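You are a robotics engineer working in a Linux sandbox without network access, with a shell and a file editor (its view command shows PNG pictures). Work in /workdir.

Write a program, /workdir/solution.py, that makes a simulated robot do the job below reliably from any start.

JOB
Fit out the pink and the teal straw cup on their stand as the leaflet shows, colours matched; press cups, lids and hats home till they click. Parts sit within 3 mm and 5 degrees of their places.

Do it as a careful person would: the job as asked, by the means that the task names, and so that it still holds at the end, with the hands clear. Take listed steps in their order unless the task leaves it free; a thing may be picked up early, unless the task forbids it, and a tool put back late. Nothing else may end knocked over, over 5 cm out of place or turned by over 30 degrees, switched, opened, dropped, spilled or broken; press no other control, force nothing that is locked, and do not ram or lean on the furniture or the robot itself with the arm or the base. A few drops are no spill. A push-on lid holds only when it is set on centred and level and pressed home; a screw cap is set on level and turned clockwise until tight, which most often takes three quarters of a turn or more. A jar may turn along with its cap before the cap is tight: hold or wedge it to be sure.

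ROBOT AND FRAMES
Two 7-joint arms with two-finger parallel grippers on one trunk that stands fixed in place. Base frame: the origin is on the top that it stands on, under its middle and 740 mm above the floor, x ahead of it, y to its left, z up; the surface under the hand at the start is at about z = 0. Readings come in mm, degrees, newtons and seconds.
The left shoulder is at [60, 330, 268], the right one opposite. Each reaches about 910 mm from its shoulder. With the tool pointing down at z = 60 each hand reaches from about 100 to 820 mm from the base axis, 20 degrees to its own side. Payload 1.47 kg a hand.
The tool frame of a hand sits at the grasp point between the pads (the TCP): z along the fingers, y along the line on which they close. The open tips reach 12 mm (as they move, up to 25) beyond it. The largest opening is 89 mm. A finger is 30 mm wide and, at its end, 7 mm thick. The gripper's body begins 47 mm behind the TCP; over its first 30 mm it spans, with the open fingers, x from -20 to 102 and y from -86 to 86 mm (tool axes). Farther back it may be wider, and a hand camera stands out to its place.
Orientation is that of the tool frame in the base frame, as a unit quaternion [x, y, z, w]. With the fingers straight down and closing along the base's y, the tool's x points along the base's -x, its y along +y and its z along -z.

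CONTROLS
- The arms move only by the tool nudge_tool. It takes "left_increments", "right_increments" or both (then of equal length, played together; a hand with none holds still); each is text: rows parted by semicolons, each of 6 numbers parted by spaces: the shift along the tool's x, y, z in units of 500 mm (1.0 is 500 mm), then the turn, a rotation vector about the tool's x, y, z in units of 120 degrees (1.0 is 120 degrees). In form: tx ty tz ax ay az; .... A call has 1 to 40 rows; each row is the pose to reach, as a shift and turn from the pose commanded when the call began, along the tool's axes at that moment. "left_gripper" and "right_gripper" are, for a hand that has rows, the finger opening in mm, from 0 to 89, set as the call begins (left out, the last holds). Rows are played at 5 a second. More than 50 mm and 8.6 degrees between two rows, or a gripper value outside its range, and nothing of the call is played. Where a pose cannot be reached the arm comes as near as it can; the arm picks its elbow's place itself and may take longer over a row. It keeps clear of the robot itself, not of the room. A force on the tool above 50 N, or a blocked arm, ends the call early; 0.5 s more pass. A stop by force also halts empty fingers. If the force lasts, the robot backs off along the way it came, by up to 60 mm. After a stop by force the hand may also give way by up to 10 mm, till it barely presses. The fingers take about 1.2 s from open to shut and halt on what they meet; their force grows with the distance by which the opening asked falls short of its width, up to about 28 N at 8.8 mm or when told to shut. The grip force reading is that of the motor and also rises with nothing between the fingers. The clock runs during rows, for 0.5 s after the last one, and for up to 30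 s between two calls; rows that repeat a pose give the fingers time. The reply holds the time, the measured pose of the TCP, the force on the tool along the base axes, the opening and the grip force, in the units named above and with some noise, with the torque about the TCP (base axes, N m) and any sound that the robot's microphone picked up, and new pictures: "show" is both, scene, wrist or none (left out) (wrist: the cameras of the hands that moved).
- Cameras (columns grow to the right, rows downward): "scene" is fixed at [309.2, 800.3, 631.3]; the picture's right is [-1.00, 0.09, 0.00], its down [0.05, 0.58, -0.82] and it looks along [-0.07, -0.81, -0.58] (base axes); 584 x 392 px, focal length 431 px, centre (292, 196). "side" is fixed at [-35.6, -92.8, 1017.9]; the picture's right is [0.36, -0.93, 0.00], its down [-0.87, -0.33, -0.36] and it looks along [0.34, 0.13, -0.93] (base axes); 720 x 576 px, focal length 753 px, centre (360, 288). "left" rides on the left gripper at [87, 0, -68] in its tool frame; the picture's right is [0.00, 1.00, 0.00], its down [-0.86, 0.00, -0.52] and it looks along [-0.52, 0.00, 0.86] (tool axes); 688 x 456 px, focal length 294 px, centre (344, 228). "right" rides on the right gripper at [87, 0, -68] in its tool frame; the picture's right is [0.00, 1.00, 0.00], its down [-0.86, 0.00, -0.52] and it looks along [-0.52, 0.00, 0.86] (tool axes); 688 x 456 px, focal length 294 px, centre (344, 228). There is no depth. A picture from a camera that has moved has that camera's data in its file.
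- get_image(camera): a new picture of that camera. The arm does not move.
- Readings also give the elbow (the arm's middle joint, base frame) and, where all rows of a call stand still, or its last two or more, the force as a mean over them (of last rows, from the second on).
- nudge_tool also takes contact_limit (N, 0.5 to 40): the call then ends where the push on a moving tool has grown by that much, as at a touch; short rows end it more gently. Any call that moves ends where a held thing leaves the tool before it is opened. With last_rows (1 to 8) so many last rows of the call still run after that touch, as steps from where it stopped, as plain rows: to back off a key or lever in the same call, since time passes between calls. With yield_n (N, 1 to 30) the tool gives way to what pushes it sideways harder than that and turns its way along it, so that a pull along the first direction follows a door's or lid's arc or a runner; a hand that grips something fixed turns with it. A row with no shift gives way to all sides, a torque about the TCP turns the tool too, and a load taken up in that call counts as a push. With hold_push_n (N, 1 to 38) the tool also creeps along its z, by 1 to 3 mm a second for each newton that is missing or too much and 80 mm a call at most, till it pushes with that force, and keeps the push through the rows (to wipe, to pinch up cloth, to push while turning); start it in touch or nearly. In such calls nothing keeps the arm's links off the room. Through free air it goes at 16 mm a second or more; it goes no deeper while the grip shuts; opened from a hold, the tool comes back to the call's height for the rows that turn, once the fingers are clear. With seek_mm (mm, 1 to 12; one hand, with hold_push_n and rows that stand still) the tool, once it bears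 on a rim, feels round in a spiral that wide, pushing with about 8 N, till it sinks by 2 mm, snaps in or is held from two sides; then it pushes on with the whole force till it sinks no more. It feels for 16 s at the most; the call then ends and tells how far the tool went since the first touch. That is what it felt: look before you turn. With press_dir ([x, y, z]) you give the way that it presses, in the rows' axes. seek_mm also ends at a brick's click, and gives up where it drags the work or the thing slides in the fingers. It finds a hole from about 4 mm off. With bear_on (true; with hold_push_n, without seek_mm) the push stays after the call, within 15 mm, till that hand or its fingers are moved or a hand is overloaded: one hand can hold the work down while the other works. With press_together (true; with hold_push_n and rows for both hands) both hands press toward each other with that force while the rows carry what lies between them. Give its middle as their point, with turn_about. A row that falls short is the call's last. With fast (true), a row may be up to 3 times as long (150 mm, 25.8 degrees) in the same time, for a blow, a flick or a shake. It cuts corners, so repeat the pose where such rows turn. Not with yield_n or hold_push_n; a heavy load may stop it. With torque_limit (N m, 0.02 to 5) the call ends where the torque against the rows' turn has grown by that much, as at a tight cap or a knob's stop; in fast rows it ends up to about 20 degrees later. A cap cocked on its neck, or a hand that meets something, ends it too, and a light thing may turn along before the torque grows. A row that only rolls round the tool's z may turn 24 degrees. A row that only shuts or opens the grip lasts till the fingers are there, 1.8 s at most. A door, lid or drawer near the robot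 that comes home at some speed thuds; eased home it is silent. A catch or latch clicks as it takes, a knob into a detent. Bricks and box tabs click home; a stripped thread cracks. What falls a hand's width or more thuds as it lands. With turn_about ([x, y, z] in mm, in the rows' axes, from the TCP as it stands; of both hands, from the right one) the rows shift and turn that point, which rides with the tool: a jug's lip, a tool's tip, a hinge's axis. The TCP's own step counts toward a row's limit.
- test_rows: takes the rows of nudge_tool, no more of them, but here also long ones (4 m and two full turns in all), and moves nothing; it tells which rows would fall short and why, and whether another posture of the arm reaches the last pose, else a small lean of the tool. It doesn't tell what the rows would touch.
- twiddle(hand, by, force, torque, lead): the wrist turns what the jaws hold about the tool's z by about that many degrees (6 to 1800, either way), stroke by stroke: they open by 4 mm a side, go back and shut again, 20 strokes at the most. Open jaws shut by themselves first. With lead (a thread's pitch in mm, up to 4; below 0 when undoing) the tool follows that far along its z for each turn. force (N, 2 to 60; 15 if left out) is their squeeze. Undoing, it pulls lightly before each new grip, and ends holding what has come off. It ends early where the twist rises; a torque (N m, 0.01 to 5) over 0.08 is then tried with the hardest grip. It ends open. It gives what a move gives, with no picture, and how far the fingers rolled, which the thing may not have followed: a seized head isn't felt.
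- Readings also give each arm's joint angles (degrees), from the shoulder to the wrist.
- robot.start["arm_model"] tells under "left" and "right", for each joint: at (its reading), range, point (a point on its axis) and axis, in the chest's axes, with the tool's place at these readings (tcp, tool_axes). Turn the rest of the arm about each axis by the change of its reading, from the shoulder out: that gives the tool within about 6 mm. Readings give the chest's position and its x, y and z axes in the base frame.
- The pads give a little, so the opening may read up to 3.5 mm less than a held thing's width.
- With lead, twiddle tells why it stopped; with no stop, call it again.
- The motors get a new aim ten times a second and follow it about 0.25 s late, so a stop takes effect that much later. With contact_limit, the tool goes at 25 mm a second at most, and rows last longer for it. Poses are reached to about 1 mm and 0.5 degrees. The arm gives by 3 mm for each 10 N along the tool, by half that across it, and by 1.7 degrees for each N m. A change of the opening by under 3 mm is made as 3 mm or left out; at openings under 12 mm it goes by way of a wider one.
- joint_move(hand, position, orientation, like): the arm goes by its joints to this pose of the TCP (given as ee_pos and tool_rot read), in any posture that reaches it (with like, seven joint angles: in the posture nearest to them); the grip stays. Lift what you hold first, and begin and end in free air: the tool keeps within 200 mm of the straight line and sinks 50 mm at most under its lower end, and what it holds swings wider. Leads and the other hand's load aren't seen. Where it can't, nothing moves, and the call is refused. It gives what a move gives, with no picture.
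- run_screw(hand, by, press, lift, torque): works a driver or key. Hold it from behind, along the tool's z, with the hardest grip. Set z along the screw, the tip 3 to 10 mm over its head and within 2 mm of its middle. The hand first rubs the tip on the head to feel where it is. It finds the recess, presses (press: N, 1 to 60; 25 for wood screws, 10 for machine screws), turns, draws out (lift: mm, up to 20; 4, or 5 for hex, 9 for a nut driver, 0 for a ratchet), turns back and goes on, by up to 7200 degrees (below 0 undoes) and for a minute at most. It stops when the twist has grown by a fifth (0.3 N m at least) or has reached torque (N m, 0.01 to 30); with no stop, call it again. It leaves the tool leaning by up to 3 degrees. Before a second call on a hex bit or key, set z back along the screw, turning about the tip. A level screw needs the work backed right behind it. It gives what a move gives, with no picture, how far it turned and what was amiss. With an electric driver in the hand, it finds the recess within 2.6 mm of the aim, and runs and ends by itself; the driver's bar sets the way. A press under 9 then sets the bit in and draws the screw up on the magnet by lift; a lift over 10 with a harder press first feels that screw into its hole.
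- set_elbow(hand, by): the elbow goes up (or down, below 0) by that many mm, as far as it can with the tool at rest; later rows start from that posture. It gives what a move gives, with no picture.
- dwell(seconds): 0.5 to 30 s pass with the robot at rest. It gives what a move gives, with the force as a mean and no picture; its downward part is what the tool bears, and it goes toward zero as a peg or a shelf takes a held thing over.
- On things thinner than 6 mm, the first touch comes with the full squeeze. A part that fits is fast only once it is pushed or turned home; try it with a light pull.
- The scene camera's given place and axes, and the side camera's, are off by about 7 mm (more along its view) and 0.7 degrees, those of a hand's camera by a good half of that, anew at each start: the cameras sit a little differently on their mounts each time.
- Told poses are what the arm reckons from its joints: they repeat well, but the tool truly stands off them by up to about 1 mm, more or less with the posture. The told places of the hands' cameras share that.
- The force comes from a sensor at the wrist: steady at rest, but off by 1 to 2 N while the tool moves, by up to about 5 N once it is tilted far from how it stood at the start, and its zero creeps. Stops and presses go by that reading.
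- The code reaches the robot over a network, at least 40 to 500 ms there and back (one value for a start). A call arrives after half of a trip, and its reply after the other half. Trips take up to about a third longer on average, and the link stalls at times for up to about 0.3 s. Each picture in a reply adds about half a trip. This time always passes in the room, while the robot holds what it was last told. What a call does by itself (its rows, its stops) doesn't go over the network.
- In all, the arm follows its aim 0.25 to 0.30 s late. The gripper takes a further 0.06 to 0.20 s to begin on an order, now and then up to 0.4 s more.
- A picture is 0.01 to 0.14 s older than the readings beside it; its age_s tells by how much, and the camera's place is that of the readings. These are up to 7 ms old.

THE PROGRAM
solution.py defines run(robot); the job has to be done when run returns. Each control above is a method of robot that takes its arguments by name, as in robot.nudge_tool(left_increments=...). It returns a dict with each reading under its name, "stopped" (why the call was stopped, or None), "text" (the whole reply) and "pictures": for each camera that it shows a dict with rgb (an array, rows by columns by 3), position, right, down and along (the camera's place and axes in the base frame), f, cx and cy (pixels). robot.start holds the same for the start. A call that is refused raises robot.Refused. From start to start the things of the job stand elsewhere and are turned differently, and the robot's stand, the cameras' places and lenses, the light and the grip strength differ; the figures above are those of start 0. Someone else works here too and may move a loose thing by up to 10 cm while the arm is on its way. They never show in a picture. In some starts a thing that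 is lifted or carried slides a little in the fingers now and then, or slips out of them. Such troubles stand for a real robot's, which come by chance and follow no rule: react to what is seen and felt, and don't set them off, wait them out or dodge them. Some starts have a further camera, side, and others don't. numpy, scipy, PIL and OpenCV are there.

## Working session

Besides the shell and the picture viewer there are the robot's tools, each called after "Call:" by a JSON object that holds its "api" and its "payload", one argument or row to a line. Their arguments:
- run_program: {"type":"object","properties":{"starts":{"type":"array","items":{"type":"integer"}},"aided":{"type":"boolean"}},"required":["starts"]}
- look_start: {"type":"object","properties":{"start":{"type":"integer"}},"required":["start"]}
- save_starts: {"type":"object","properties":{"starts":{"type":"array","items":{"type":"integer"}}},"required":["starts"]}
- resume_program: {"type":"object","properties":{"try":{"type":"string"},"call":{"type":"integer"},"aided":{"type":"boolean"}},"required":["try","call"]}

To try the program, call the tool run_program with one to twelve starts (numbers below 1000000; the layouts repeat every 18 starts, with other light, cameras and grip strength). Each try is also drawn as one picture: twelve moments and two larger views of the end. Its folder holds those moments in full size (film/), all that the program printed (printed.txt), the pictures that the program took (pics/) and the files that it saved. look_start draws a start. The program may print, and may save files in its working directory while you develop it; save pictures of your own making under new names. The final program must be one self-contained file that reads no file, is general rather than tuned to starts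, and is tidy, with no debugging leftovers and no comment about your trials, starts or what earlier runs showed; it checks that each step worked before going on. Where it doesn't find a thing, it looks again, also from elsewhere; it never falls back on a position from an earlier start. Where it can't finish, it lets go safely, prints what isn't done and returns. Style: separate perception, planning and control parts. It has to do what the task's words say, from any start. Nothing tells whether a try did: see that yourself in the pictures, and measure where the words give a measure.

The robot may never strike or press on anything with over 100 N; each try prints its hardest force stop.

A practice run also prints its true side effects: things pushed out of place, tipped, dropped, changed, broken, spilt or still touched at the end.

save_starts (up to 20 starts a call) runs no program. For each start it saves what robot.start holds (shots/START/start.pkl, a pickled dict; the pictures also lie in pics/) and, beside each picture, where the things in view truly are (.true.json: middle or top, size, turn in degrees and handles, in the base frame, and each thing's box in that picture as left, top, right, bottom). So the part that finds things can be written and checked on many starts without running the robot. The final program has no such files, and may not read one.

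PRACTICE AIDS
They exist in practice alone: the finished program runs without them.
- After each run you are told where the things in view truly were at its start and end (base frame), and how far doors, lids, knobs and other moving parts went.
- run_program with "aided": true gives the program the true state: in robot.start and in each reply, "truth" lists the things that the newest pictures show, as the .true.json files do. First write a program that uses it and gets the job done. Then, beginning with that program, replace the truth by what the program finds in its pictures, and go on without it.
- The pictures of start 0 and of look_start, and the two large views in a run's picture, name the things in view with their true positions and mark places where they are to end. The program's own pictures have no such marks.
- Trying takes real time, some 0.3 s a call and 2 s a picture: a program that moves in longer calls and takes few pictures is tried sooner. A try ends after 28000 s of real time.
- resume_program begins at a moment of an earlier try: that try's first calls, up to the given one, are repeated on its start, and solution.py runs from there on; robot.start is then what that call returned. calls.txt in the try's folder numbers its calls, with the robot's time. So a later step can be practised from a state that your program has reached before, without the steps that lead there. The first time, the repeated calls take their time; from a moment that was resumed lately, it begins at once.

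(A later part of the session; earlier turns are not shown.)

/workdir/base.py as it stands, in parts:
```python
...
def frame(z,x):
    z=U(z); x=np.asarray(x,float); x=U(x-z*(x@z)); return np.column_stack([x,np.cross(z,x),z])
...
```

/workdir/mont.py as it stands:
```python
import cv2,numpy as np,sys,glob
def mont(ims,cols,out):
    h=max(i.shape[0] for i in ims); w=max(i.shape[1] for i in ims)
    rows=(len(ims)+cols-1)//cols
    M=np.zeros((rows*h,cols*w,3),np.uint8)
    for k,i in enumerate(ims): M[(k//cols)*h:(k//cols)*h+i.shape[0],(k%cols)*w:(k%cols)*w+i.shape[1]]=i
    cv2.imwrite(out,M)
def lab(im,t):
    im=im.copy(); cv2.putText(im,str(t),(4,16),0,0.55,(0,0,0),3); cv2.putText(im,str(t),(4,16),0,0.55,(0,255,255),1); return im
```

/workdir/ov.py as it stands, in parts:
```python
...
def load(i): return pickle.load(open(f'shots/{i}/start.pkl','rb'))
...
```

Call:
{"api": "run_program", "payload": {
  "starts": [1],
  "aided": true
}}

```text
start 1: the program ran to its end; ended at 76 s after 59 calls; force stops 0; side effects: none; picture: runs/006_start1/film.png
truly, at the start (base frame, mm): white cup stand middle [328.0, 26.0, 13.0], turned 5.0 degrees; pink cup boot middle [243.0, -145.0, 21.0], turned -90.0 degrees; pink handle ring middle [413.0, -170.0, 40.0], turned -90.0 degrees; pink straw middle [418.0, -310.0, 91.0], turned -90.0 degrees; snowflake charm middle [238.0, -220.0, 21.0], turned -90.0 degrees; teal cup boot middle [219.0, 193.0, 19.0], turned 80.0 degrees; teal handle ring middle [409.0, 276.0, 40.0], turned -91.0 degrees; teal straw middle [416.0, 416.0, 91.0], turned -91.0 degrees; snowflake charm middle [235.0, 330.0, 21.0], turned -91.0 degrees; pink glitter cup middle [333.0, -295.0, 66.0], turned -90.0 degrees;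 pink cup lid middle [323.0, -190.0, 17.0], turned -90.0 degrees; pink straw hat middle [288.0, -75.0, 7.0], turned -135.0 degrees; teal glitter cup middle [331.0, 403.0, 66.0], turned -91.0 degrees; teal cup lid middle [320.0, 325.0, 17.0], turned 113.0 degrees; teal straw hat middle [263.0, 177.0, 7.0], turned 40.0 degrees; leaflet middle [600.0, 9.0, 133.0], turned -85.0 degrees
truly, at the end (base frame, mm): white cup stand middle [328.0, 26.0, 13.0], turned 5.0 degrees; pink cup boot middle [243.0, -145.0, 21.0], turned -90.0 degrees; pink handle ring middle [413.0, -170.0, 40.0], turned -90.0 degrees; pink straw middle [418.0, -310.0, 91.0], turned -90.0 degrees; snowflake charm middle [238.0, -220.0, 21.0], turned -90.0 degrees; teal cup boot middle [219.0, 193.0, 19.0], turned 80.0 degrees; teal handle ring middle [409.0, 276.0, 40.0], turned -91.0 degrees; teal straw middle [416.0, 416.0, 91.0], turned -91.0 degrees; snowflake charm middle [235.0, 330.0, 21.0], turned -91.0 degrees; pink glitter cup middle [333.0, -295.0, 66.0], turned -90.0 degrees; pink cup lid middle [323.0, -190.0, 17.0], turned -90.0 degrees; pink straw hat middle [288.0, -75.0, 7.0], turned -135.0 degrees; teal glitter cup middle [331.0, 403.0, 66.0], turned -91.0 degrees; teal cup lid middle [320.0, 325.0, 17.0], turned 113.0 degrees; teal straw hat middle [263.0, 177.0, 7.0], turned 40.0 degrees; pink parts board middle [328.0, -220.0, 32.0], turned -90.0 degrees
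0, 403.0, 66.0], 'size': [54.0, 54.0, 115.0], 'yaw': -91.0, 'tilt': 0, 'foot_top_z': [8.0, 123.0]}, {'name': 'teal cup lid', 'centre': [320.0, 325.0, 17.0], 'size': [57.0, 57.0, 18.0], 'yaw': 113.0, 'tilt': 0, 'foot_top_z': [8.0, 26.0]}, {'name': 'teal straw hat', 'centre': [263.0, 177.0, 7.0], 'size': [18.0, 18.0, 27.0], 'yaw': 40.0, 'tilt': 106, 'foot_top_z': [-8.0, 22.0]}, {'name': 'leaflet', 'centre': [600.0, 9.0, 133.0], 'size': [420.0, 193.0, 265.0], 'yaw': -85.0, 'tilt': 0, 'foot_top_z': [0.0, 265.0]}], 'pictures': {}}
jm 42.1 [330.0, -100.2, 299.7] [1.0, -0.002, 0.002, 0.0] [32.3, -24.6, 6.8, 128.8, 2.8, 75.5, 37.9] [0.3, -0.1, 0.0] 88.7 None
jm 44.6 [282.8, -118.1, 373.8] [0.966, 0.248, 0.075, 0.028] [51.1, -37.1, -1.1, 127.1, -8.4, 84.9, 21.8] [0.0, 0.1, 0.3] 88.7 stopped (right hand): the arm was blocked (forearm on something outside); the commanded pose is now the measured one
jm 48.6 [330.1, -99.7, 299.9] [-0.001, 1.0, -0.002, 0.0] [39.0, -24.1, 1.3, 128.5, 0.4, 75.7, -140.1] [0.1, 0.0, 0.1] 88.7 None
jm 49.7 [330.1, -99.9, 339.6] [0.0, 1.0, -0.002, 0.0] [39.0, -23.9, 1.2, 121.9, 0.3, 82.1, -140.0] [0.2, -0.1, 0.0] 88.7 None
jm 55.1 [329.9, 56.3, 439.3] [0.617, 0.616, -0.348, 0.345] [5.5, -39.6, 7.2, 135.5, 63.8, 78.1, 90.3] [-0.1, -0.2, 0.4] 88.7 None
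go right [ 330. -100.  340.] -> [329.8 -99.9 340. ] None [39.0, -23.9, 1.2, 121.8, 0.3, 82.2, -140.0]
89 58.2 [329.8, -99.9, 340.0] [0.0, 1.0, -0.002, 0.0] [39.0, -23.9, 1.2, 121.8, 0.3, 82.2, -140.0] [0.4, 0.1, -0.1] 88.7 None
go right [ 330. -100.  340.] -> [329.7 -99.9 339.6] None [23.3, -24.7, 13.5, 121.7, 5.5, 82.6, -55.2]
89 63.8 [329.7, -99.9, 339.7] [0.706, 0.708, -0.002, 0.001] [23.3, -24.7, 13.5, 121.7, 5.5, 82.6, -55.3] [0.3, 0.0, 0.1] 88.7 None
go right [ 330. -100.  340.] -> [329.7 -99.9 339.6] None [23.3, -24.7, 13.5, 121.7, 5.5, 82.6, -55.3]
55 67.8 [329.7, -99.9, 339.6] [0.706, 0.708, -0.002, 0.001] [23.3, -24.7, 13.5, 121.7, 5.5, 82.6, -55.3] [0.1, 0.0, 0.3] 54.7 None
go right [ 330. -100.  340.] -> [329.7 -99.9 339.6] None [23.3, -24.7, 13.5, 121.7, 5.5, 82.6, -55.3]
18 71.8 [329.7, -99.9, 339.6] [0.706, 0.708, -0.002, 0.001] [23.3, -24.7, 13.5, 121.7, 5.5, 82.6, -55.3] [0.3, 0.0, 0.2] 18.0 None
go right [ 330. -100.  340.] -> [329.7 -99.9 339.5] None [23.3, -24.7, 13.5, 121.7, 5.5, 82.6, -55.3]
0 75.8 [329.8, -99.9, 339.5] [0.706, 0.708, -0.002, 0.001] [23.3, -24.7, 13.5, 121.7, 5.5, 82.6, -55.3] [0.3, 0.0, 0.1] 0.0 None
taken ['stopped', 'text', 'taken', 'truth', 'pictures']
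```

```bash
cd /workdir; ls runs/006*; cut -c1-300 runs/006*/printed.txt | head -75
```

```text
P.pkl
calls.txt
film
film.png
pics
printed.txt
solution.py
time: 1.5
left_ee_pos: [448.5, 207.7, 277.1]
left_tool_rot: [0.0, 1.0, 0.0, 0.0]
left_contact_force: [-0.1, 0.2, 0.1]
left_ft_torque: [-0.02, -0.01, 0.0]
left_gripper_width: 88.7
left_grasp_force: 0.2
left_joint angles: [78.9, -24.1, -52.5, 122.2, -19.7, 74.0, -145.4]
left_elbow: [83.0, 427.0, 547.9]
right_ee_pos: [329.5, -100.2, 299.6]
right_tool_rot: [0.001, 1.0, 0.002, 0.0]
right_contact_force: [0.2, -0.1, 0.1]
right_ft_torque: [0.02, 0.03, 0.0]
right_gripper_width: 88.7
right_grasp_force: 0.1
right_joint angles: [8.9, -27.5, 25.4, 128.5, 11.9, 76.9, -150.9]
right_elbow: [-36.0, -322.1, 549.9]
chest position: [0.1, -0.0, 267.9]
chest axes: [[1.0, 0.0, 0.0], [0.0, 1.0, 0.0], [0.0, 0.0, 1.0]]
head pan, tilt: [10.1, 58.7]
['stopped', 'text', 'time', 'left_ee_pos', 'left_tool_rot', 'left_contact_force', 'left_ft_torque', 'left_gripper_width', 'left_grasp_force', 'left_joint angles', 'left_elbow', 'right_ee_pos', 'right_tool_rot', 'right_contact_force', 'right_ft_torque', 'right_gripper_width', 'right_grasp_force', 'ri
dwell 2.7 [330.0, -100.2, 299.8] [0.001, 1.0, 0.002, -0.001] [9.0, -27.3, 25.3, 128.3, 11.9, 77.0, -150.9] [0.1, 0.1, 0.0] 88.7 None
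dwell 3.8 [329.9, -100.2, 299.8] [0.001, 1.0, 0.002, -0.001] [9.0, -27.3, 25.3, 128.4, 11.9, 77.0, -150.9] [0.4, 0.0, 0.0] 88.7 None
dwell 5.0 [329.9, -100.2, 299.8] [0.001, 1.0, 0.002, -0.001] [9.0, -27.3, 25.3, 128.4, 11.9, 77.0, -150.9] [0.2, 0.1, 0.1] 88.7 None
zero 5.8 [329.9, -100.2, 299.8] [0.001, 1.0, 0.002, -0.001] [9.0, -27.3, 25.3, 128.4, 11.9, 77.0, -150.9] [0.3, 0.0, 0.0] 88.7 None
zero 6.7 [329.9, -100.2, 299.8] [0.001, 1.0, 0.002, -0.001] [9.0, -27.3, 25.3, 128.4, 11.9, 77.0, -150.9] [0.2, 0.0, 0.1] 88.7 None
zero 7.6 [329.9, -100.2, 299.8] [0.001, 1.0, 0.002, -0.001] [9.0, -27.3, 25.3, 128.4, 11.9, 77.0, -150.9] [0.2, 0.0, 0.1] 88.7 None
+0.3x 8.4 [329.9, -100.2, 299.8] [0.001, 1.0, 0.002, -0.001] [9.0, -27.3, 25.3, 128.4, 11.9, 77.0, -150.9] [0.2, -0.1, 0.1] 88.7 None
+0.3x 9.3 [329.0, -100.3, 300.0] [0.001, 1.0, 0.002, -0.001] [9.0, -27.5, 25.3, 128.5, 12.0, 77.0, -150.9] [0.1, -0.3, 0.0] 88.7 None
+0.3x 10.2 [329.1, -100.2, 300.0] [0.001, 1.0, 0.002, -0.001] [9.0, -27.5, 25.3, 128.5, 12.0, 77.0, -150.9] [0.1, -0.3, 0.1] 88.7 None
+0.3x 11.1 [329.1, -100.2, 300.0] [0.001, 1.0, 0.002, -0.001] [9.0, -27.5, 25.3, 128.5, 12.0, 77.0, -150.9] [0.2, -0.3, 0.1] 88.7 None
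+0.3x 12.0 [329.1, -100.2, 300.0] [0.001, 1.0, 0.002, -0.001] [9.0, -27.5, 25.3, 128.5, 12.0, 77.0, -150.9] [0.1, -0.4, -0.1] 88.7 None
+0.3x 12.8 [327.9, -100.4, 299.7] [0.001, 1.0, 0.002, -0.001] [9.1, -27.7, 25.2, 128.6, 12.0, 77.0, -150.9] [0.2, -0.1, 0.0] 88.7 None
-0.3x 13.8 [328.0, -100.4, 299.7] [0.001, 1.0, 0.002, -0.001] [9.1, -27.7, 25.2, 128.6, 12.0, 77.0, -150.9] [0.3, -0.1, 0.0] 88.7 None
-0.3x 14.7 [329.3, -100.2, 299.9] [0.001, 1.0, 0.002, -0.001] [9.1, -27.5, 25.3, 128.5, 11.9, 77.0, -150.9] [0.2, -0.2, 0.1] 88.7 None
-0.3x 15.5 [329.3, -100.2, 299.9] [0.001, 1.0, 0.002, -0.001] [9.1, -27.5, 25.3, 128.5, 11.9, 77.0, -150.9] [0.2, -0.2, 0.1] 88.7 None
-0.3x 16.4 [329.3, -100.2, 299.9] [0.001, 1.0, 0.002, -0.001] [9.1, -27.5, 25.3, 128.5, 11.9, 77.0, -150.9] [0.2, -0.1, 0.2] 88.7 None
0.3y 17.3 [329.3, -100.2, 299.9] [0.001, 1.0, 0.002, -0.001] [9.1, -27.5, 25.3, 128.5, 12.0, 77.0, -150.9] [0.1, -0.1, 0.0] 88.7 None
0.3y 18.1 [328.9, -99.2, 299.7] [0.001, 1.0, 0.002, -0.001] [9.1, -27.4, 25.4, 128.4, 12.0, 77.0, -150.7] [0.4, -0.2, 0.0] 88.7 None
0.3y 19.0 [328.9, -99.3, 299.7] [0.001, 1.0, 0.002, -0.001] [9.1, -27.4, 25.4, 128.4, 12.0, 77.0, -150.8] [0.4, -0.1, 0.0] 88.7 None
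0.3y 19.9 [328.9, -99.3, 299.7] [0.001, 1.0, 0.002, -0.001] [9.1, -27.4, 25.4, 128.4, 12.0, 77.0, -150.8] [0.4, -0.2, 0.1] 88.7 None
20z 20.8 [329.3, -99.0, 280.2] [0.0, 1.0, 0.002, -0.001] [9.5, -27.1, 25.7, 131.4, 12.1, 73.7, -150.7] [-0.1, -0.4, 0.2] 88.7 None
dwell 21.9 [329.1, -99.3, 280.0] [0.001, 1.0, 0.002, -0.001] [9.5, -27.2, 25.7, 131.5, 12.2, 73.7, -150.7] [0.2, -0.3, 0.2] 88.7 None
20z 22.8 [328.9, -98.5, 259.9] [0.0, 1.0, 0.002, -0.002] [9.9, -26.5, 26.2, 134.3, 12.4, 70.3, -150.5] [0.4, -0.2, 0.1] 88.7 None
dwell 23.9 [329.5, -99.1, 259.9] [0.0, 1.0, 0.002, -0.001] [9.9, -26.5, 26.1, 134.3, 12.3, 70.2, -150.6] [0.2, -0.2, 0.0] 88.7 None
20z 24.8 [329.6, -98.9, 239.6] [0.0, 1.0, 0.002, -0.002] [10.2, -25.6, 26.6, 136.9, 12.5, 66.8, -150.5] [0.0, -0.1, -0.1] 88.7 None
dwell 26.0 [329.3, -99.1, 239.6] [0.0, 1.0, 0.002, -0.001] [10.2, -25.7, 26.6, 137.1, 12.5, 66.7, -150.5] [0.1, 0.0, -0.1] 88.7 None
-20z 28.7 [329.3, -99.2, 259.8] [0.001, 1.0, 0.003, -0.001] [10.4, -26.5, 25.7, 134.4, 12.1, 70.2, -150.4] [0.4, 0.0, -0.4] 88.7 None
dwell 29.8 [329.3, -99.2, 259.7] [0.0, 1.0, 0.002, -0.001] [10.4, -26.5, 25.7, 134.4, 12.1, 70.2, -150.4] [0.5, -0.1, -0.4] 88.7 None
-20z 32.5 [329.5, -99.0, 280.2] [0.001, 1.0, 0.002, -0.001] [8.7, -27.2, 26.4, 131.4, 12.5, 73.7, -151.0] [0.5, -0.1, -0.1] 88.7 None
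dwell 33.6 [329.4, -99.0, 279.9] [0.001, 1.0, 0.002, -0.001] [8.7, -27.2, 26.4, 131.4, 12.5, 73.7, -151.0] [0.5, 0.0, -0.1] 88.7 None
-20z 36.3 [329.4, -99.1, 300.0] [0.001, 1.0, 0.003, -0.001] [8.8, -27.5, 25.6, 128.4, 12.1, 77.0, -150.8] [0.2, -0.1, -0.4] 88.7 None
dwell 37.4 [329.6, -99.1, 300.1] [0.001, 1.0, 0.002, -0.001] [8.8, -27.4, 25.6, 128.3, 12.1, 77.0, -150.8] [0.1, -0.1, -0.2] 88.7 None
{'stopped': None, 'text': 'every row is in reach', 'every row is in reach': '', 'truth': [{'name': 'white cup stand', 'centre': [328.0, 26.0, 13.0], 'size': [240.0, 110.0, 25.0], 'yaw': 5.0, 'tilt': 0, 'foot_top_z': [0.0, 25.0]}, {'name': 'pink cup boot', 'centre': [243.0, -145.0, 21.0], 'size': [60
jm 42.1 [330.0, -100.2, 299.7] [1.0, -0.002, 0.002, 0.0] [32.3, -24.6, 6.8, 128.8, 2.8, 75.5, 37.9] [0.3, -0.1, 0.0] 88.7 None
jm 44.6 [282.8, -118.1, 373.8] [0.966, 0.248, 0.075, 0.028] [51.1, -37.1, -1.1, 127.1, -8.4, 84.9, 21.8] [0.0, 0.1, 0.3] 88.7 stopped (right hand): the arm was blocked (forearm on something outside); the commanded pose is now the measured one
jm 48.6 [330.1, -99.7, 299.9] [-0.001, 1.0, -0.002, 0.0] [39.0, -24.1, 1.3, 128.5, 0.4, 75.7, -140.1] [0.1, 0.0, 0.1] 88.7 None
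jm 49.7 [330.1, -99.9, 339.6] [0.0, 1.0, -0.002, 0.0] [39.0, -23.9, 1.2, 121.9, 0.3, 82.1, -140.0] [0.2, -0.1, 0.0] 88.7 None
jm 55.1 [329.9, 56.3, 439.3] [0.617, 0.616, -0.348, 0.345] [5.5, -39.6, 7.2, 135.5, 63.8, 78.1, 90.3] [-0.1, -0.2, 0.4] 88.7 None
go right [ 330. -100.  340.] -> [329.8 -99.9 340. ] None [39.0, -23.9, 1.2, 121.8, 0.3, 82.2, -140.0]
89 58.2 [329.8, -99.9, 340.0] [0.0, 1.0, -0.002, 0.0] [39.0, -23.9, 1.2, 121.8, 0.3, 82.2, -140.0] [0.4, 0.1, -0.1] 88.7 None
go right [ 330. -100.  340.] -> [329.7 -99.9 339.6] None [23.3, -24.7, 13.5, 121.7, 5.5, 82.6, -55.2]
89 63.8 [329.7, -99.9, 339.7] [0.706, 0.708, -0.002, 0.001] [23.3, -24.7, 13.5, 121.7, 5.5, 82.6, -55.3] [0.3, 0.0, 0.1] 88.7 None
go right [ 330. -100.  340.] -> [329.7 -99.9 339.6] None [23.3, -24.7, 13.5, 121.7, 5.5, 82.6, -55.3]
55 67.8 [329.7, -99.9, 339.6] [0.706, 0.708, -0.002, 0.001] [23.3, -24.7, 13.5, 121.7, 5.5, 82.6, -55.3] [0.1, 0.0, 0.3] 54.7 None
go right [ 330. -100.  340.] -> [329.7 -99.9 339.6] None [23.3, -24.7, 13.5, 121.7, 5.5, 82.6, -55.3]
18 71.8 [329.7, -99.9, 339.6] [0.706, 0.708, -0.002, 0.001] [23.3, -24.7, 13.5, 121.7, 5.5, 82.6, -55.3] [0.3, 0.0, 0.2] 18.0 None
go right [ 330. -100.  340.] -> [329.7 -99.9 339.5] None [23.3, -24.7, 13.5, 121.7, 5.5, 82.6, -55.3]
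0 75.8 [329.8, -99.9, 339.5] [0.706, 0.708, -0.002, 0.001] [23.3, -24.7, 13.5, 121.7, 5.5, 82.6, -55.3] [0.3, 0.0, 0.1] 0.0 None
taken ['stopped', 'text', 'taken', 'truth', 'pictures']
```

```bash
cd /workdir
python3 -c "
import pickle,numpy as np
from mont import *
from scipy.spatial.transform import Rotation as Rot
P=pickle.load(open('runs/006_start1/P.pkl','rb'))
ims=[]
for k,(a,b) in enumerate(P[:4]):
    p=a['pictures']['left']; r=b['pictures']['right']
    C=np.column_stack([r['right'],r['down'],r['along']]); Ct=np.column_stack([[0,1,0],[-.856,0,-.517],[-.517,0,.856]]); R=C@Ct.T; t=r['position']-R@[87,0,-68]
    # rectify on the plane through the tool axis facing the camera
    h=R[:,0] if k==0 else R[:,1]
    s=3; H,Z=np.meshgrid(np.arange(-70 if k==0 else -100,125 if k==0 else 100,1/s),np.arange(-190,40,1/s))
    Q=t+H[...,None]*h+Z[...,None]*R[:,2]-p['position']; d=Q@p['along']
    im=cv2.remap(p['rgb'][...,::-1].copy(),(p['f']*(Q@p['right'])/d+p['cx']-.5).astype('f4'),(p['f']*(Q@p['down'])/d+p['cy']-.5).astype('f4'),2)
    im=(255*(im/255.)**0.6).astype('u1')
    for z in range(-180,40,20): im[int((z+190)*s),::5]=(0,0,255); cv2.putText(im,str(z),(0,int((z+190)*s)),0,.4,(0,255,255))
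    for y in range(-60 if k==0 else -100,120 if k==0 else 100,20): c=int((y-H[0,0])*s); im[::5,c]=(0,0,255); cv2.putText(im,str(y),(c,680),0,.4,(0,255,255))
    ims.append(im)
mont([ims[0],ims[1],ims[3]],3,'v/a.png')
mont([(255*(b['pictures']['right']['rgb'][200:,:,::-1]/255.)**.6).astype('u1') for a,b in P[1:]],2,'v/b.png')
"
```

```text
(no output)
```

View /workdir/v/a.png

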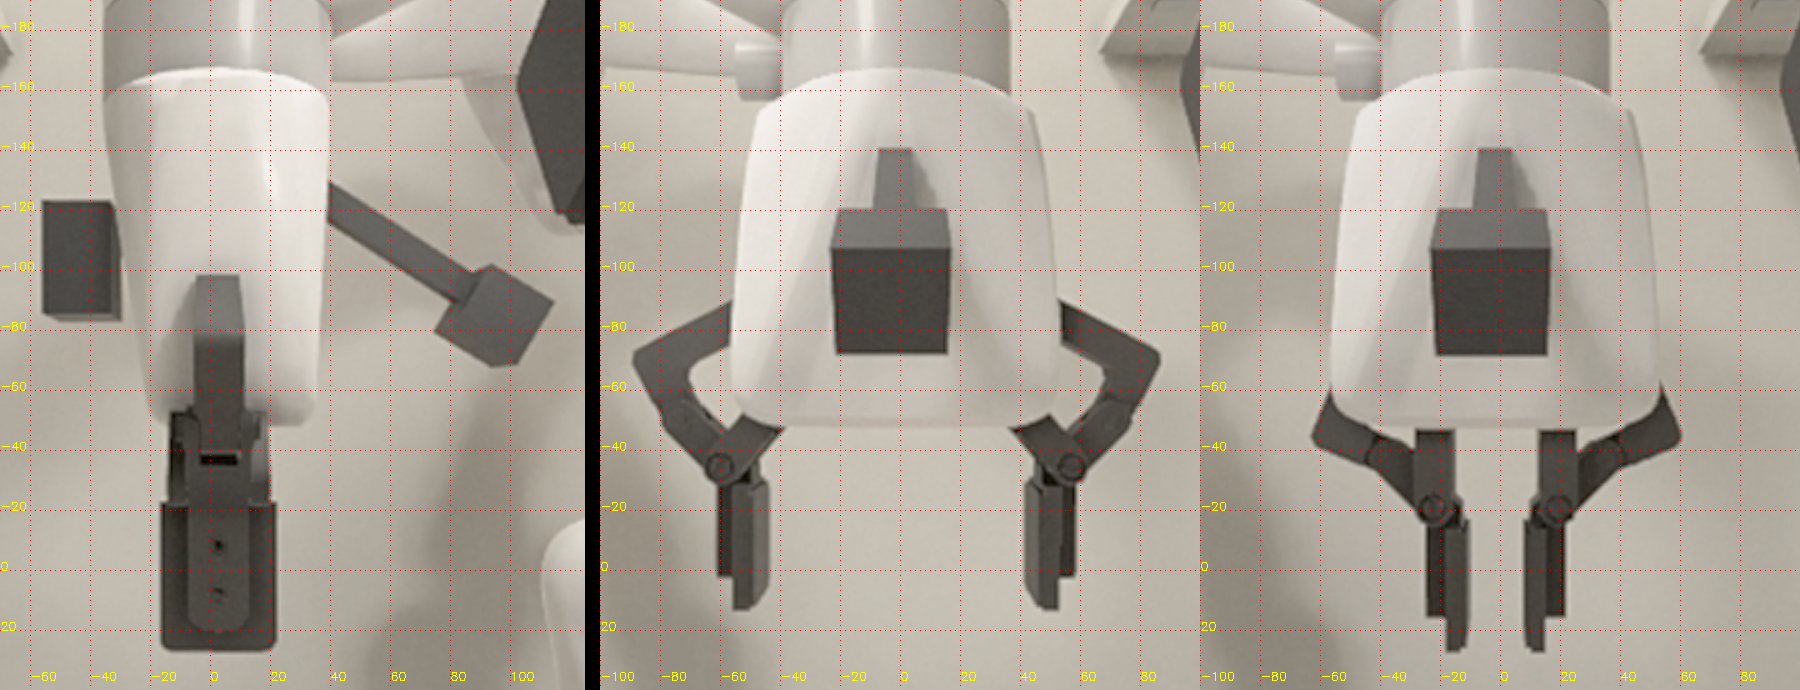

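View /workdir/v/b.png

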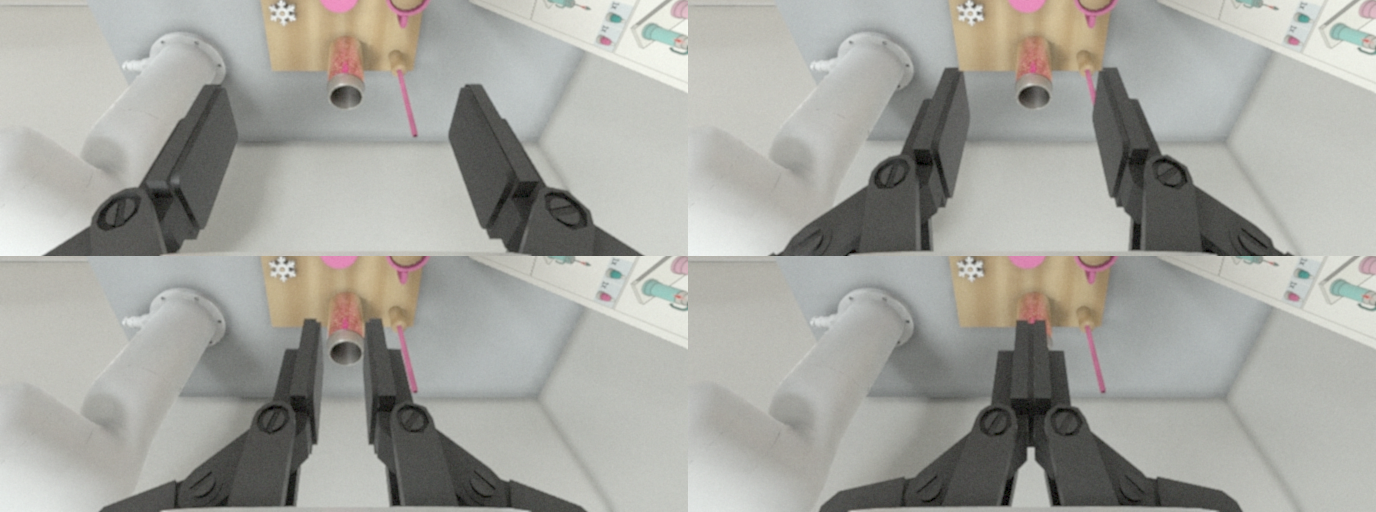

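```bash
mkdir -p /workdir/src; cd /workdir; cat > src/00_head.py <<'E'
"""Fits out the pink and the teal straw cup on their stand.

Sections: geometry, models, perception, planning, control, the job.
Lengths are in mm, forces in N, angles in radians unless a name says degrees.
A pose is a 4 x 4 matrix in the base frame.
"""
from dataclasses import dataclass, field, replace
from itertools import product

import cv2
import numpy as np
from scipy import ndimage
from scipy.spatial.transform import Rotation

E
cat > src/10_geometry.py <<'E'

# =====================================================================================
# Geometry
# =====================================================================================

X, Y, Z = np.eye(3)


def unit(vectors):
    vectors = np.asarray(vectors, float)
    return vectors / np.maximum(np.linalg.norm(vectors, axis=-1, keepdims=True), 1e-12)


def pose_of(rotation=np.eye(3), position=(0, 0, 0)):
    rotation, position = np.asarray(rotation, float), np.asarray(position, float)
    pose = np.zeros(np.broadcast_shapes(rotation.shape[:-2], position.shape[:-1]) + (4, 4))
    pose[..., :3, :3], pose[..., :3, 3], pose[..., 3, 3] = rotation, position, 1
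    return pose


def shift(x=0.0, y=0.0, z=0.0):
    return pose_of(position=(x, y, z))


def turn(axis, degrees):
    """The pose or poses that turn about an axis through the origin."""
    vectors = np.multiply.outer(np.radians(degrees), unit(axis))
    return pose_of(Rotation.from_rotvec(vectors).as_matrix())


def inverse(pose):
    back = np.swapaxes(pose[..., :3, :3], -1, -2)
    return pose_of(back, -(back @ pose[..., :3, 3:])[..., 0])


def apply(pose, points):
    """Points (n x 3) carried by a pose, or by each of several poses."""
    return np.asarray(points) @ np.swapaxes(pose[..., :3, :3], -1, -2) + pose[..., None, :3, 3]


def moved(pose, offset):
    """The pose shifted along the base axes."""
    return pose_of(pose[..., :3, :3], pose[..., :3, 3] + offset)


def twisted(pose, twist):
    """The pose shifted and turned about its own origin, both along the base axes."""
    return pose_of(Rotation.from_rotvec(twist[3:]).as_matrix() @ pose[:3, :3],
                   pose[:3, 3] + twist[:3])


def twist_between(start, end):
    spin = end[..., :3, :3] @ np.swapaxes(start[..., :3, :3], -1, -2)
    return np.concatenate([end[..., :3, 3] - start[..., :3, 3],
                           Rotation.from_matrix(spin).as_rotvec()], axis=-1)


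def line_between(start, end, step, step_degrees=8.0):
    """Evenly spaced poses after start, up to and including end."""
    twist = twist_between(start, end)
    count = int(max(1, np.ceil(np.linalg.norm(twist[:3]) / step),
                    np.ceil(np.degrees(np.linalg.norm(twist[3:])) / step_degrees)))
    return np.array([twisted(start, twist * k / count) for k in range(1, count + 1)])


def degrees_between(first, second):
    return np.degrees(np.arccos(np.clip(np.sum(unit(first) * unit(second), axis=-1), -1, 1)))


def aligned(pose, axis):
    """The pose turned about its origin, the shortest way, till its z lies along axis."""
    pivot = np.cross(pose[:3, 2], axis)
    spin = unit(pivot) * np.radians(degrees_between(pose[:3, 2], axis))
    return twisted(pose, np.r_[0, 0, 0, spin])


def heading(pose):
    """The direction of a pose's x axis seen from above, in degrees."""
    return np.degrees(np.arctan2(pose[1, 0], pose[0, 0]))


def wrapped(degrees, period=360.0):
    return (degrees + period / 2) % period - period / 2


class Outline:
    """Distance to a line of corners in a plane; below zero inside a closed one."""

    def __init__(self, corners, closed=True):
        corners = np.asarray(corners, float)
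        self.cell = max(0.25, np.ptp(corners, axis=0).min() / 150)
        self.low, self.high = corners.min(0) - 8, corners.max(0) + 8
        axes = [np.arange(a, b + 2 * self.cell, self.cell) for a, b in zip(self.low, self.high)]
        grid = np.stack(np.meshgrid(*axes, indexing='ij'), -1)
        self.table = np.full(grid.shape[:2], np.inf)
        inside = np.zeros(grid.shape[:2], bool)
        ends = np.roll(corners, -1, 0) if closed else corners[1:]
        for a, b in zip(corners, ends):
            along = np.clip((grid - a) @ (b - a) / ((b - a) @ (b - a)), 0, 1)
            gap = np.linalg.norm(grid - a - along[..., None] * (b - a), axis=-1)
            self.table = np.minimum(self.table, gap)
            if closed and a[1] != b[1]:
                crossing = a[0] + (grid[..., 1] - a[1]) * (b[0] - a[0]) / (b[1] - a[1])
                spanned = (a[1] > grid[..., 1]) != (b[1] > grid[..., 1])
                inside ^= spanned & (grid[..., 0] < crossing)
        self.table[inside] *= -1

    def distance(self, u, v):
        near_u = np.clip(u, self.low[0], self.high[0])
        near_v = np.clip(v, self.low[1], self.high[1])
        index = [(near_u - self.low[0]) / self.cell, (near_v - self.low[1]) / self.cell]
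        return (ndimage.map_coordinates(self.table, index, order=1)
                + np.hypot(u - near_u, v - near_v))


# Each solid gives distance(points) and a skin: a grid of vertices, whose rows are closed
# loops, with the material of each band between two rows.

class Lathe:
    """A solid of revolution about z, from (radius, height, material of the next band)."""

    def __init__(self, profile, centre=(0, 0, 0), sides=48):
        section = np.array([corner[:2] for corner in profile], float)
        self.centre = np.array(centre, float)
        self.outline = Outline(np.where(section == [0, np.nan], -7, section))
        section = np.vstack([section, section[:1]])
        angles = np.linspace(0, 2 * np.pi, sides, endpoint=False)
        self.skin = self.centre + np.stack([np.outer(section[:, 0], np.cos(angles)),
                                            np.outer(section[:, 0], np.sin(angles)),
                                            np.outer(section[:, 1], np.ones(sides))], -1)
        self.materials = [corner[2] for corner in profile]

    def distance(self, points):
        x, y, z = (points - self.centre).T
        return self.outline.distance(np.hypot(x, y), z)


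class Prism:
    """An anticlockwise polygon drawn out along z."""

    def __init__(self, corners, bottom, top, material):
        self.outline, self.bottom, self.top = Outline(corners), bottom, top
        corners = np.asarray(corners, float)
        middle = corners.mean(0) + 1e-3 * (corners - corners.mean(0))
        rows = [(middle, bottom), (corners, bottom), (corners, top), (middle, top)]
        self.skin = np.array([np.c_[loop, np.full(len(loop), z)] for loop, z in rows])
        self.materials = [material] * 3

    def distance(self, points):
        side = self.outline.distance(points[:, 0], points[:, 1])
        end = np.maximum(self.bottom - points[:, 2], points[:, 2] - self.top)
        return (np.hypot(np.maximum(side, 0), np.maximum(end, 0))
                + np.minimum(np.maximum(side, end), 0))


class Rod:
    """A round rod along a line of (x, z) corners in the plane y = 0."""

    def __init__(self, corners, radius, material, sides=24):
        self.outline, self.radius = Outline(corners, closed=False), radius
        spine = np.insert(np.asarray(corners, float), 1, 0, axis=1)
        across = np.cross(Y, unit(np.gradient(spine, axis=0)))
        angles = np.linspace(0, 2 * np.pi, sides, endpoint=False)[:, None]
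        self.skin = spine[:, None] + radius * (across[:, None] * np.cos(angles)
                                               + Y * np.sin(angles))
        self.materials = [material] * (len(spine) - 1)

    def distance(self, points):
        in_plane = self.outline.distance(points[:, 0], points[:, 2])
        return np.hypot(in_plane, points[:, 1]) - self.radius


def cylinder(radius, bottom, top, material, centre=(0, 0, 0)):
    corners = [(0, bottom), (radius, bottom), (radius, top), (0, top)]
    return Lathe([(*corner, material) for corner in corners], centre)


def tube(inner, outer, bottom, top, material, centre=(0, 0, 0), sides=48):
    corners = [(inner, bottom), (outer, bottom), (outer, top), (inner, top)]
    return Lathe([(*corner, material) for corner in corners], centre, sides)


def block(x_range, y_range, z_range, material):
    (x0, x1), (y0, y1) = x_range, y_range
    return Prism([(x0, y0), (x1, y0), (x1, y1), (x0, y1)], *z_range, material)


@dataclass
class Edges:
    """Sample points on the edges of a skin, with the two faces that meet at each."""
    point: np.ndarray
    tangent: np.ndarray
    normals: np.ndarray
    inward: np.ndarray
    materials: np.ndarray


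def skin_edges(solid, spacing):
    skin, materials = solid.skin, solid.materials
    following = np.roll(skin, -1, axis=1)
    centres = (skin[:-1] + skin[1:] + following[:-1] + following[1:]) / 4
    normals = np.cross(following[1:] - skin[:-1], skin[1:] - following[:-1])
    real = np.linalg.norm(normals, axis=-1) > 1e-6
    normals = unit(normals)
    bands, sides = real.shape
    closed = np.allclose(skin[0], skin[-1])
    found = []
    for band, side in product(range(bands), range(sides)):
        face = (band, side)
        neighbours = [((band, side - 1), skin[band + 1, side])]
        if band or closed:
            neighbours.append(((band - 1, side), following[band, side]))
        for other, end in neighbours:
            start = skin[band, side]
            alike = materials[band] == materials[other[0]]
            flat = normals[face] @ normals[other] > 0.99999
            if not (real[face] and real[other]) or (flat and alike):
                continue
            count = int(np.ceil(np.linalg.norm(end - start) / spacing))
            for share in (np.arange(count) + 0.5) / max(count, 1):
                point = start + share * (end - start)
                found.append((point, end - start, (normals[face], normals[other]),
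                              (centres[face] - point, centres[other] - point),
                              (materials[band], materials[other[0]])))
    return found


class Shape:
    """A rigid body made of solids."""

    def __init__(self, *solids, spacing=3.0):
        self.solids = solids
        vertices = np.vstack([solid.skin.reshape(-1, 3) for solid in solids])
        self.low, self.high = vertices.min(0), vertices.max(0)
        self.middle = (self.low + self.high) / 2
        self.reach = np.linalg.norm(vertices - self.middle, axis=1).max()
        columns = zip(*(edge for solid in solids for edge in skin_edges(solid, spacing)))
        self.edges = Edges(*map(np.array, columns))
        self.edges.tangent = unit(self.edges.tangent)

    def distance(self, points):
        return np.min([solid.distance(points) for solid in self.solids], axis=0)

    def surface(self, spacing, materials=None):
        """Points on the surface, about one to each cube of that size."""
        points = self.edges.point
        if materials is not None:
            points = points[np.isin(self.edges.materials, materials).all(1)]
        return points[np.unique(np.floor(points / spacing), axis=0, return_index=True)[1]]

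E
cat > geo0.py <<'E'
# geometry by hand measurements on rectified crops
import cv2,json,glob,numpy as np
from mont import *
fs=sorted(glob.glob('runs/005_start1/pics/0*_right.png'))[1:]
def radial(f,z,dz=0):
    im=cv2.imread(f).astype('f4'); j=json.load(open(f[:-3]+'json'))
    return im,j
ims=[]
for f,(u0,v0,u1,v1),k in ((fs[1],(300,186,384,270),7),(fs[5],(302,186,386,270),7),(fs[2],(290,176,396,282),5.5),(fs[4],(290,176,396,282),5.5),(fs[3],(340,170,446,282),5.3),(fs[0],(284,170,400,286),5)):
    ims.append(cv2.resize(cv2.imread(f)[v0:v1,u0:u1],None,fx=k,fy=k,interpolation=cv2.INTER_CUBIC))
mont(ims,3,'v/a.png')
E
python3 geo0.py
```

```text
(no output)
```

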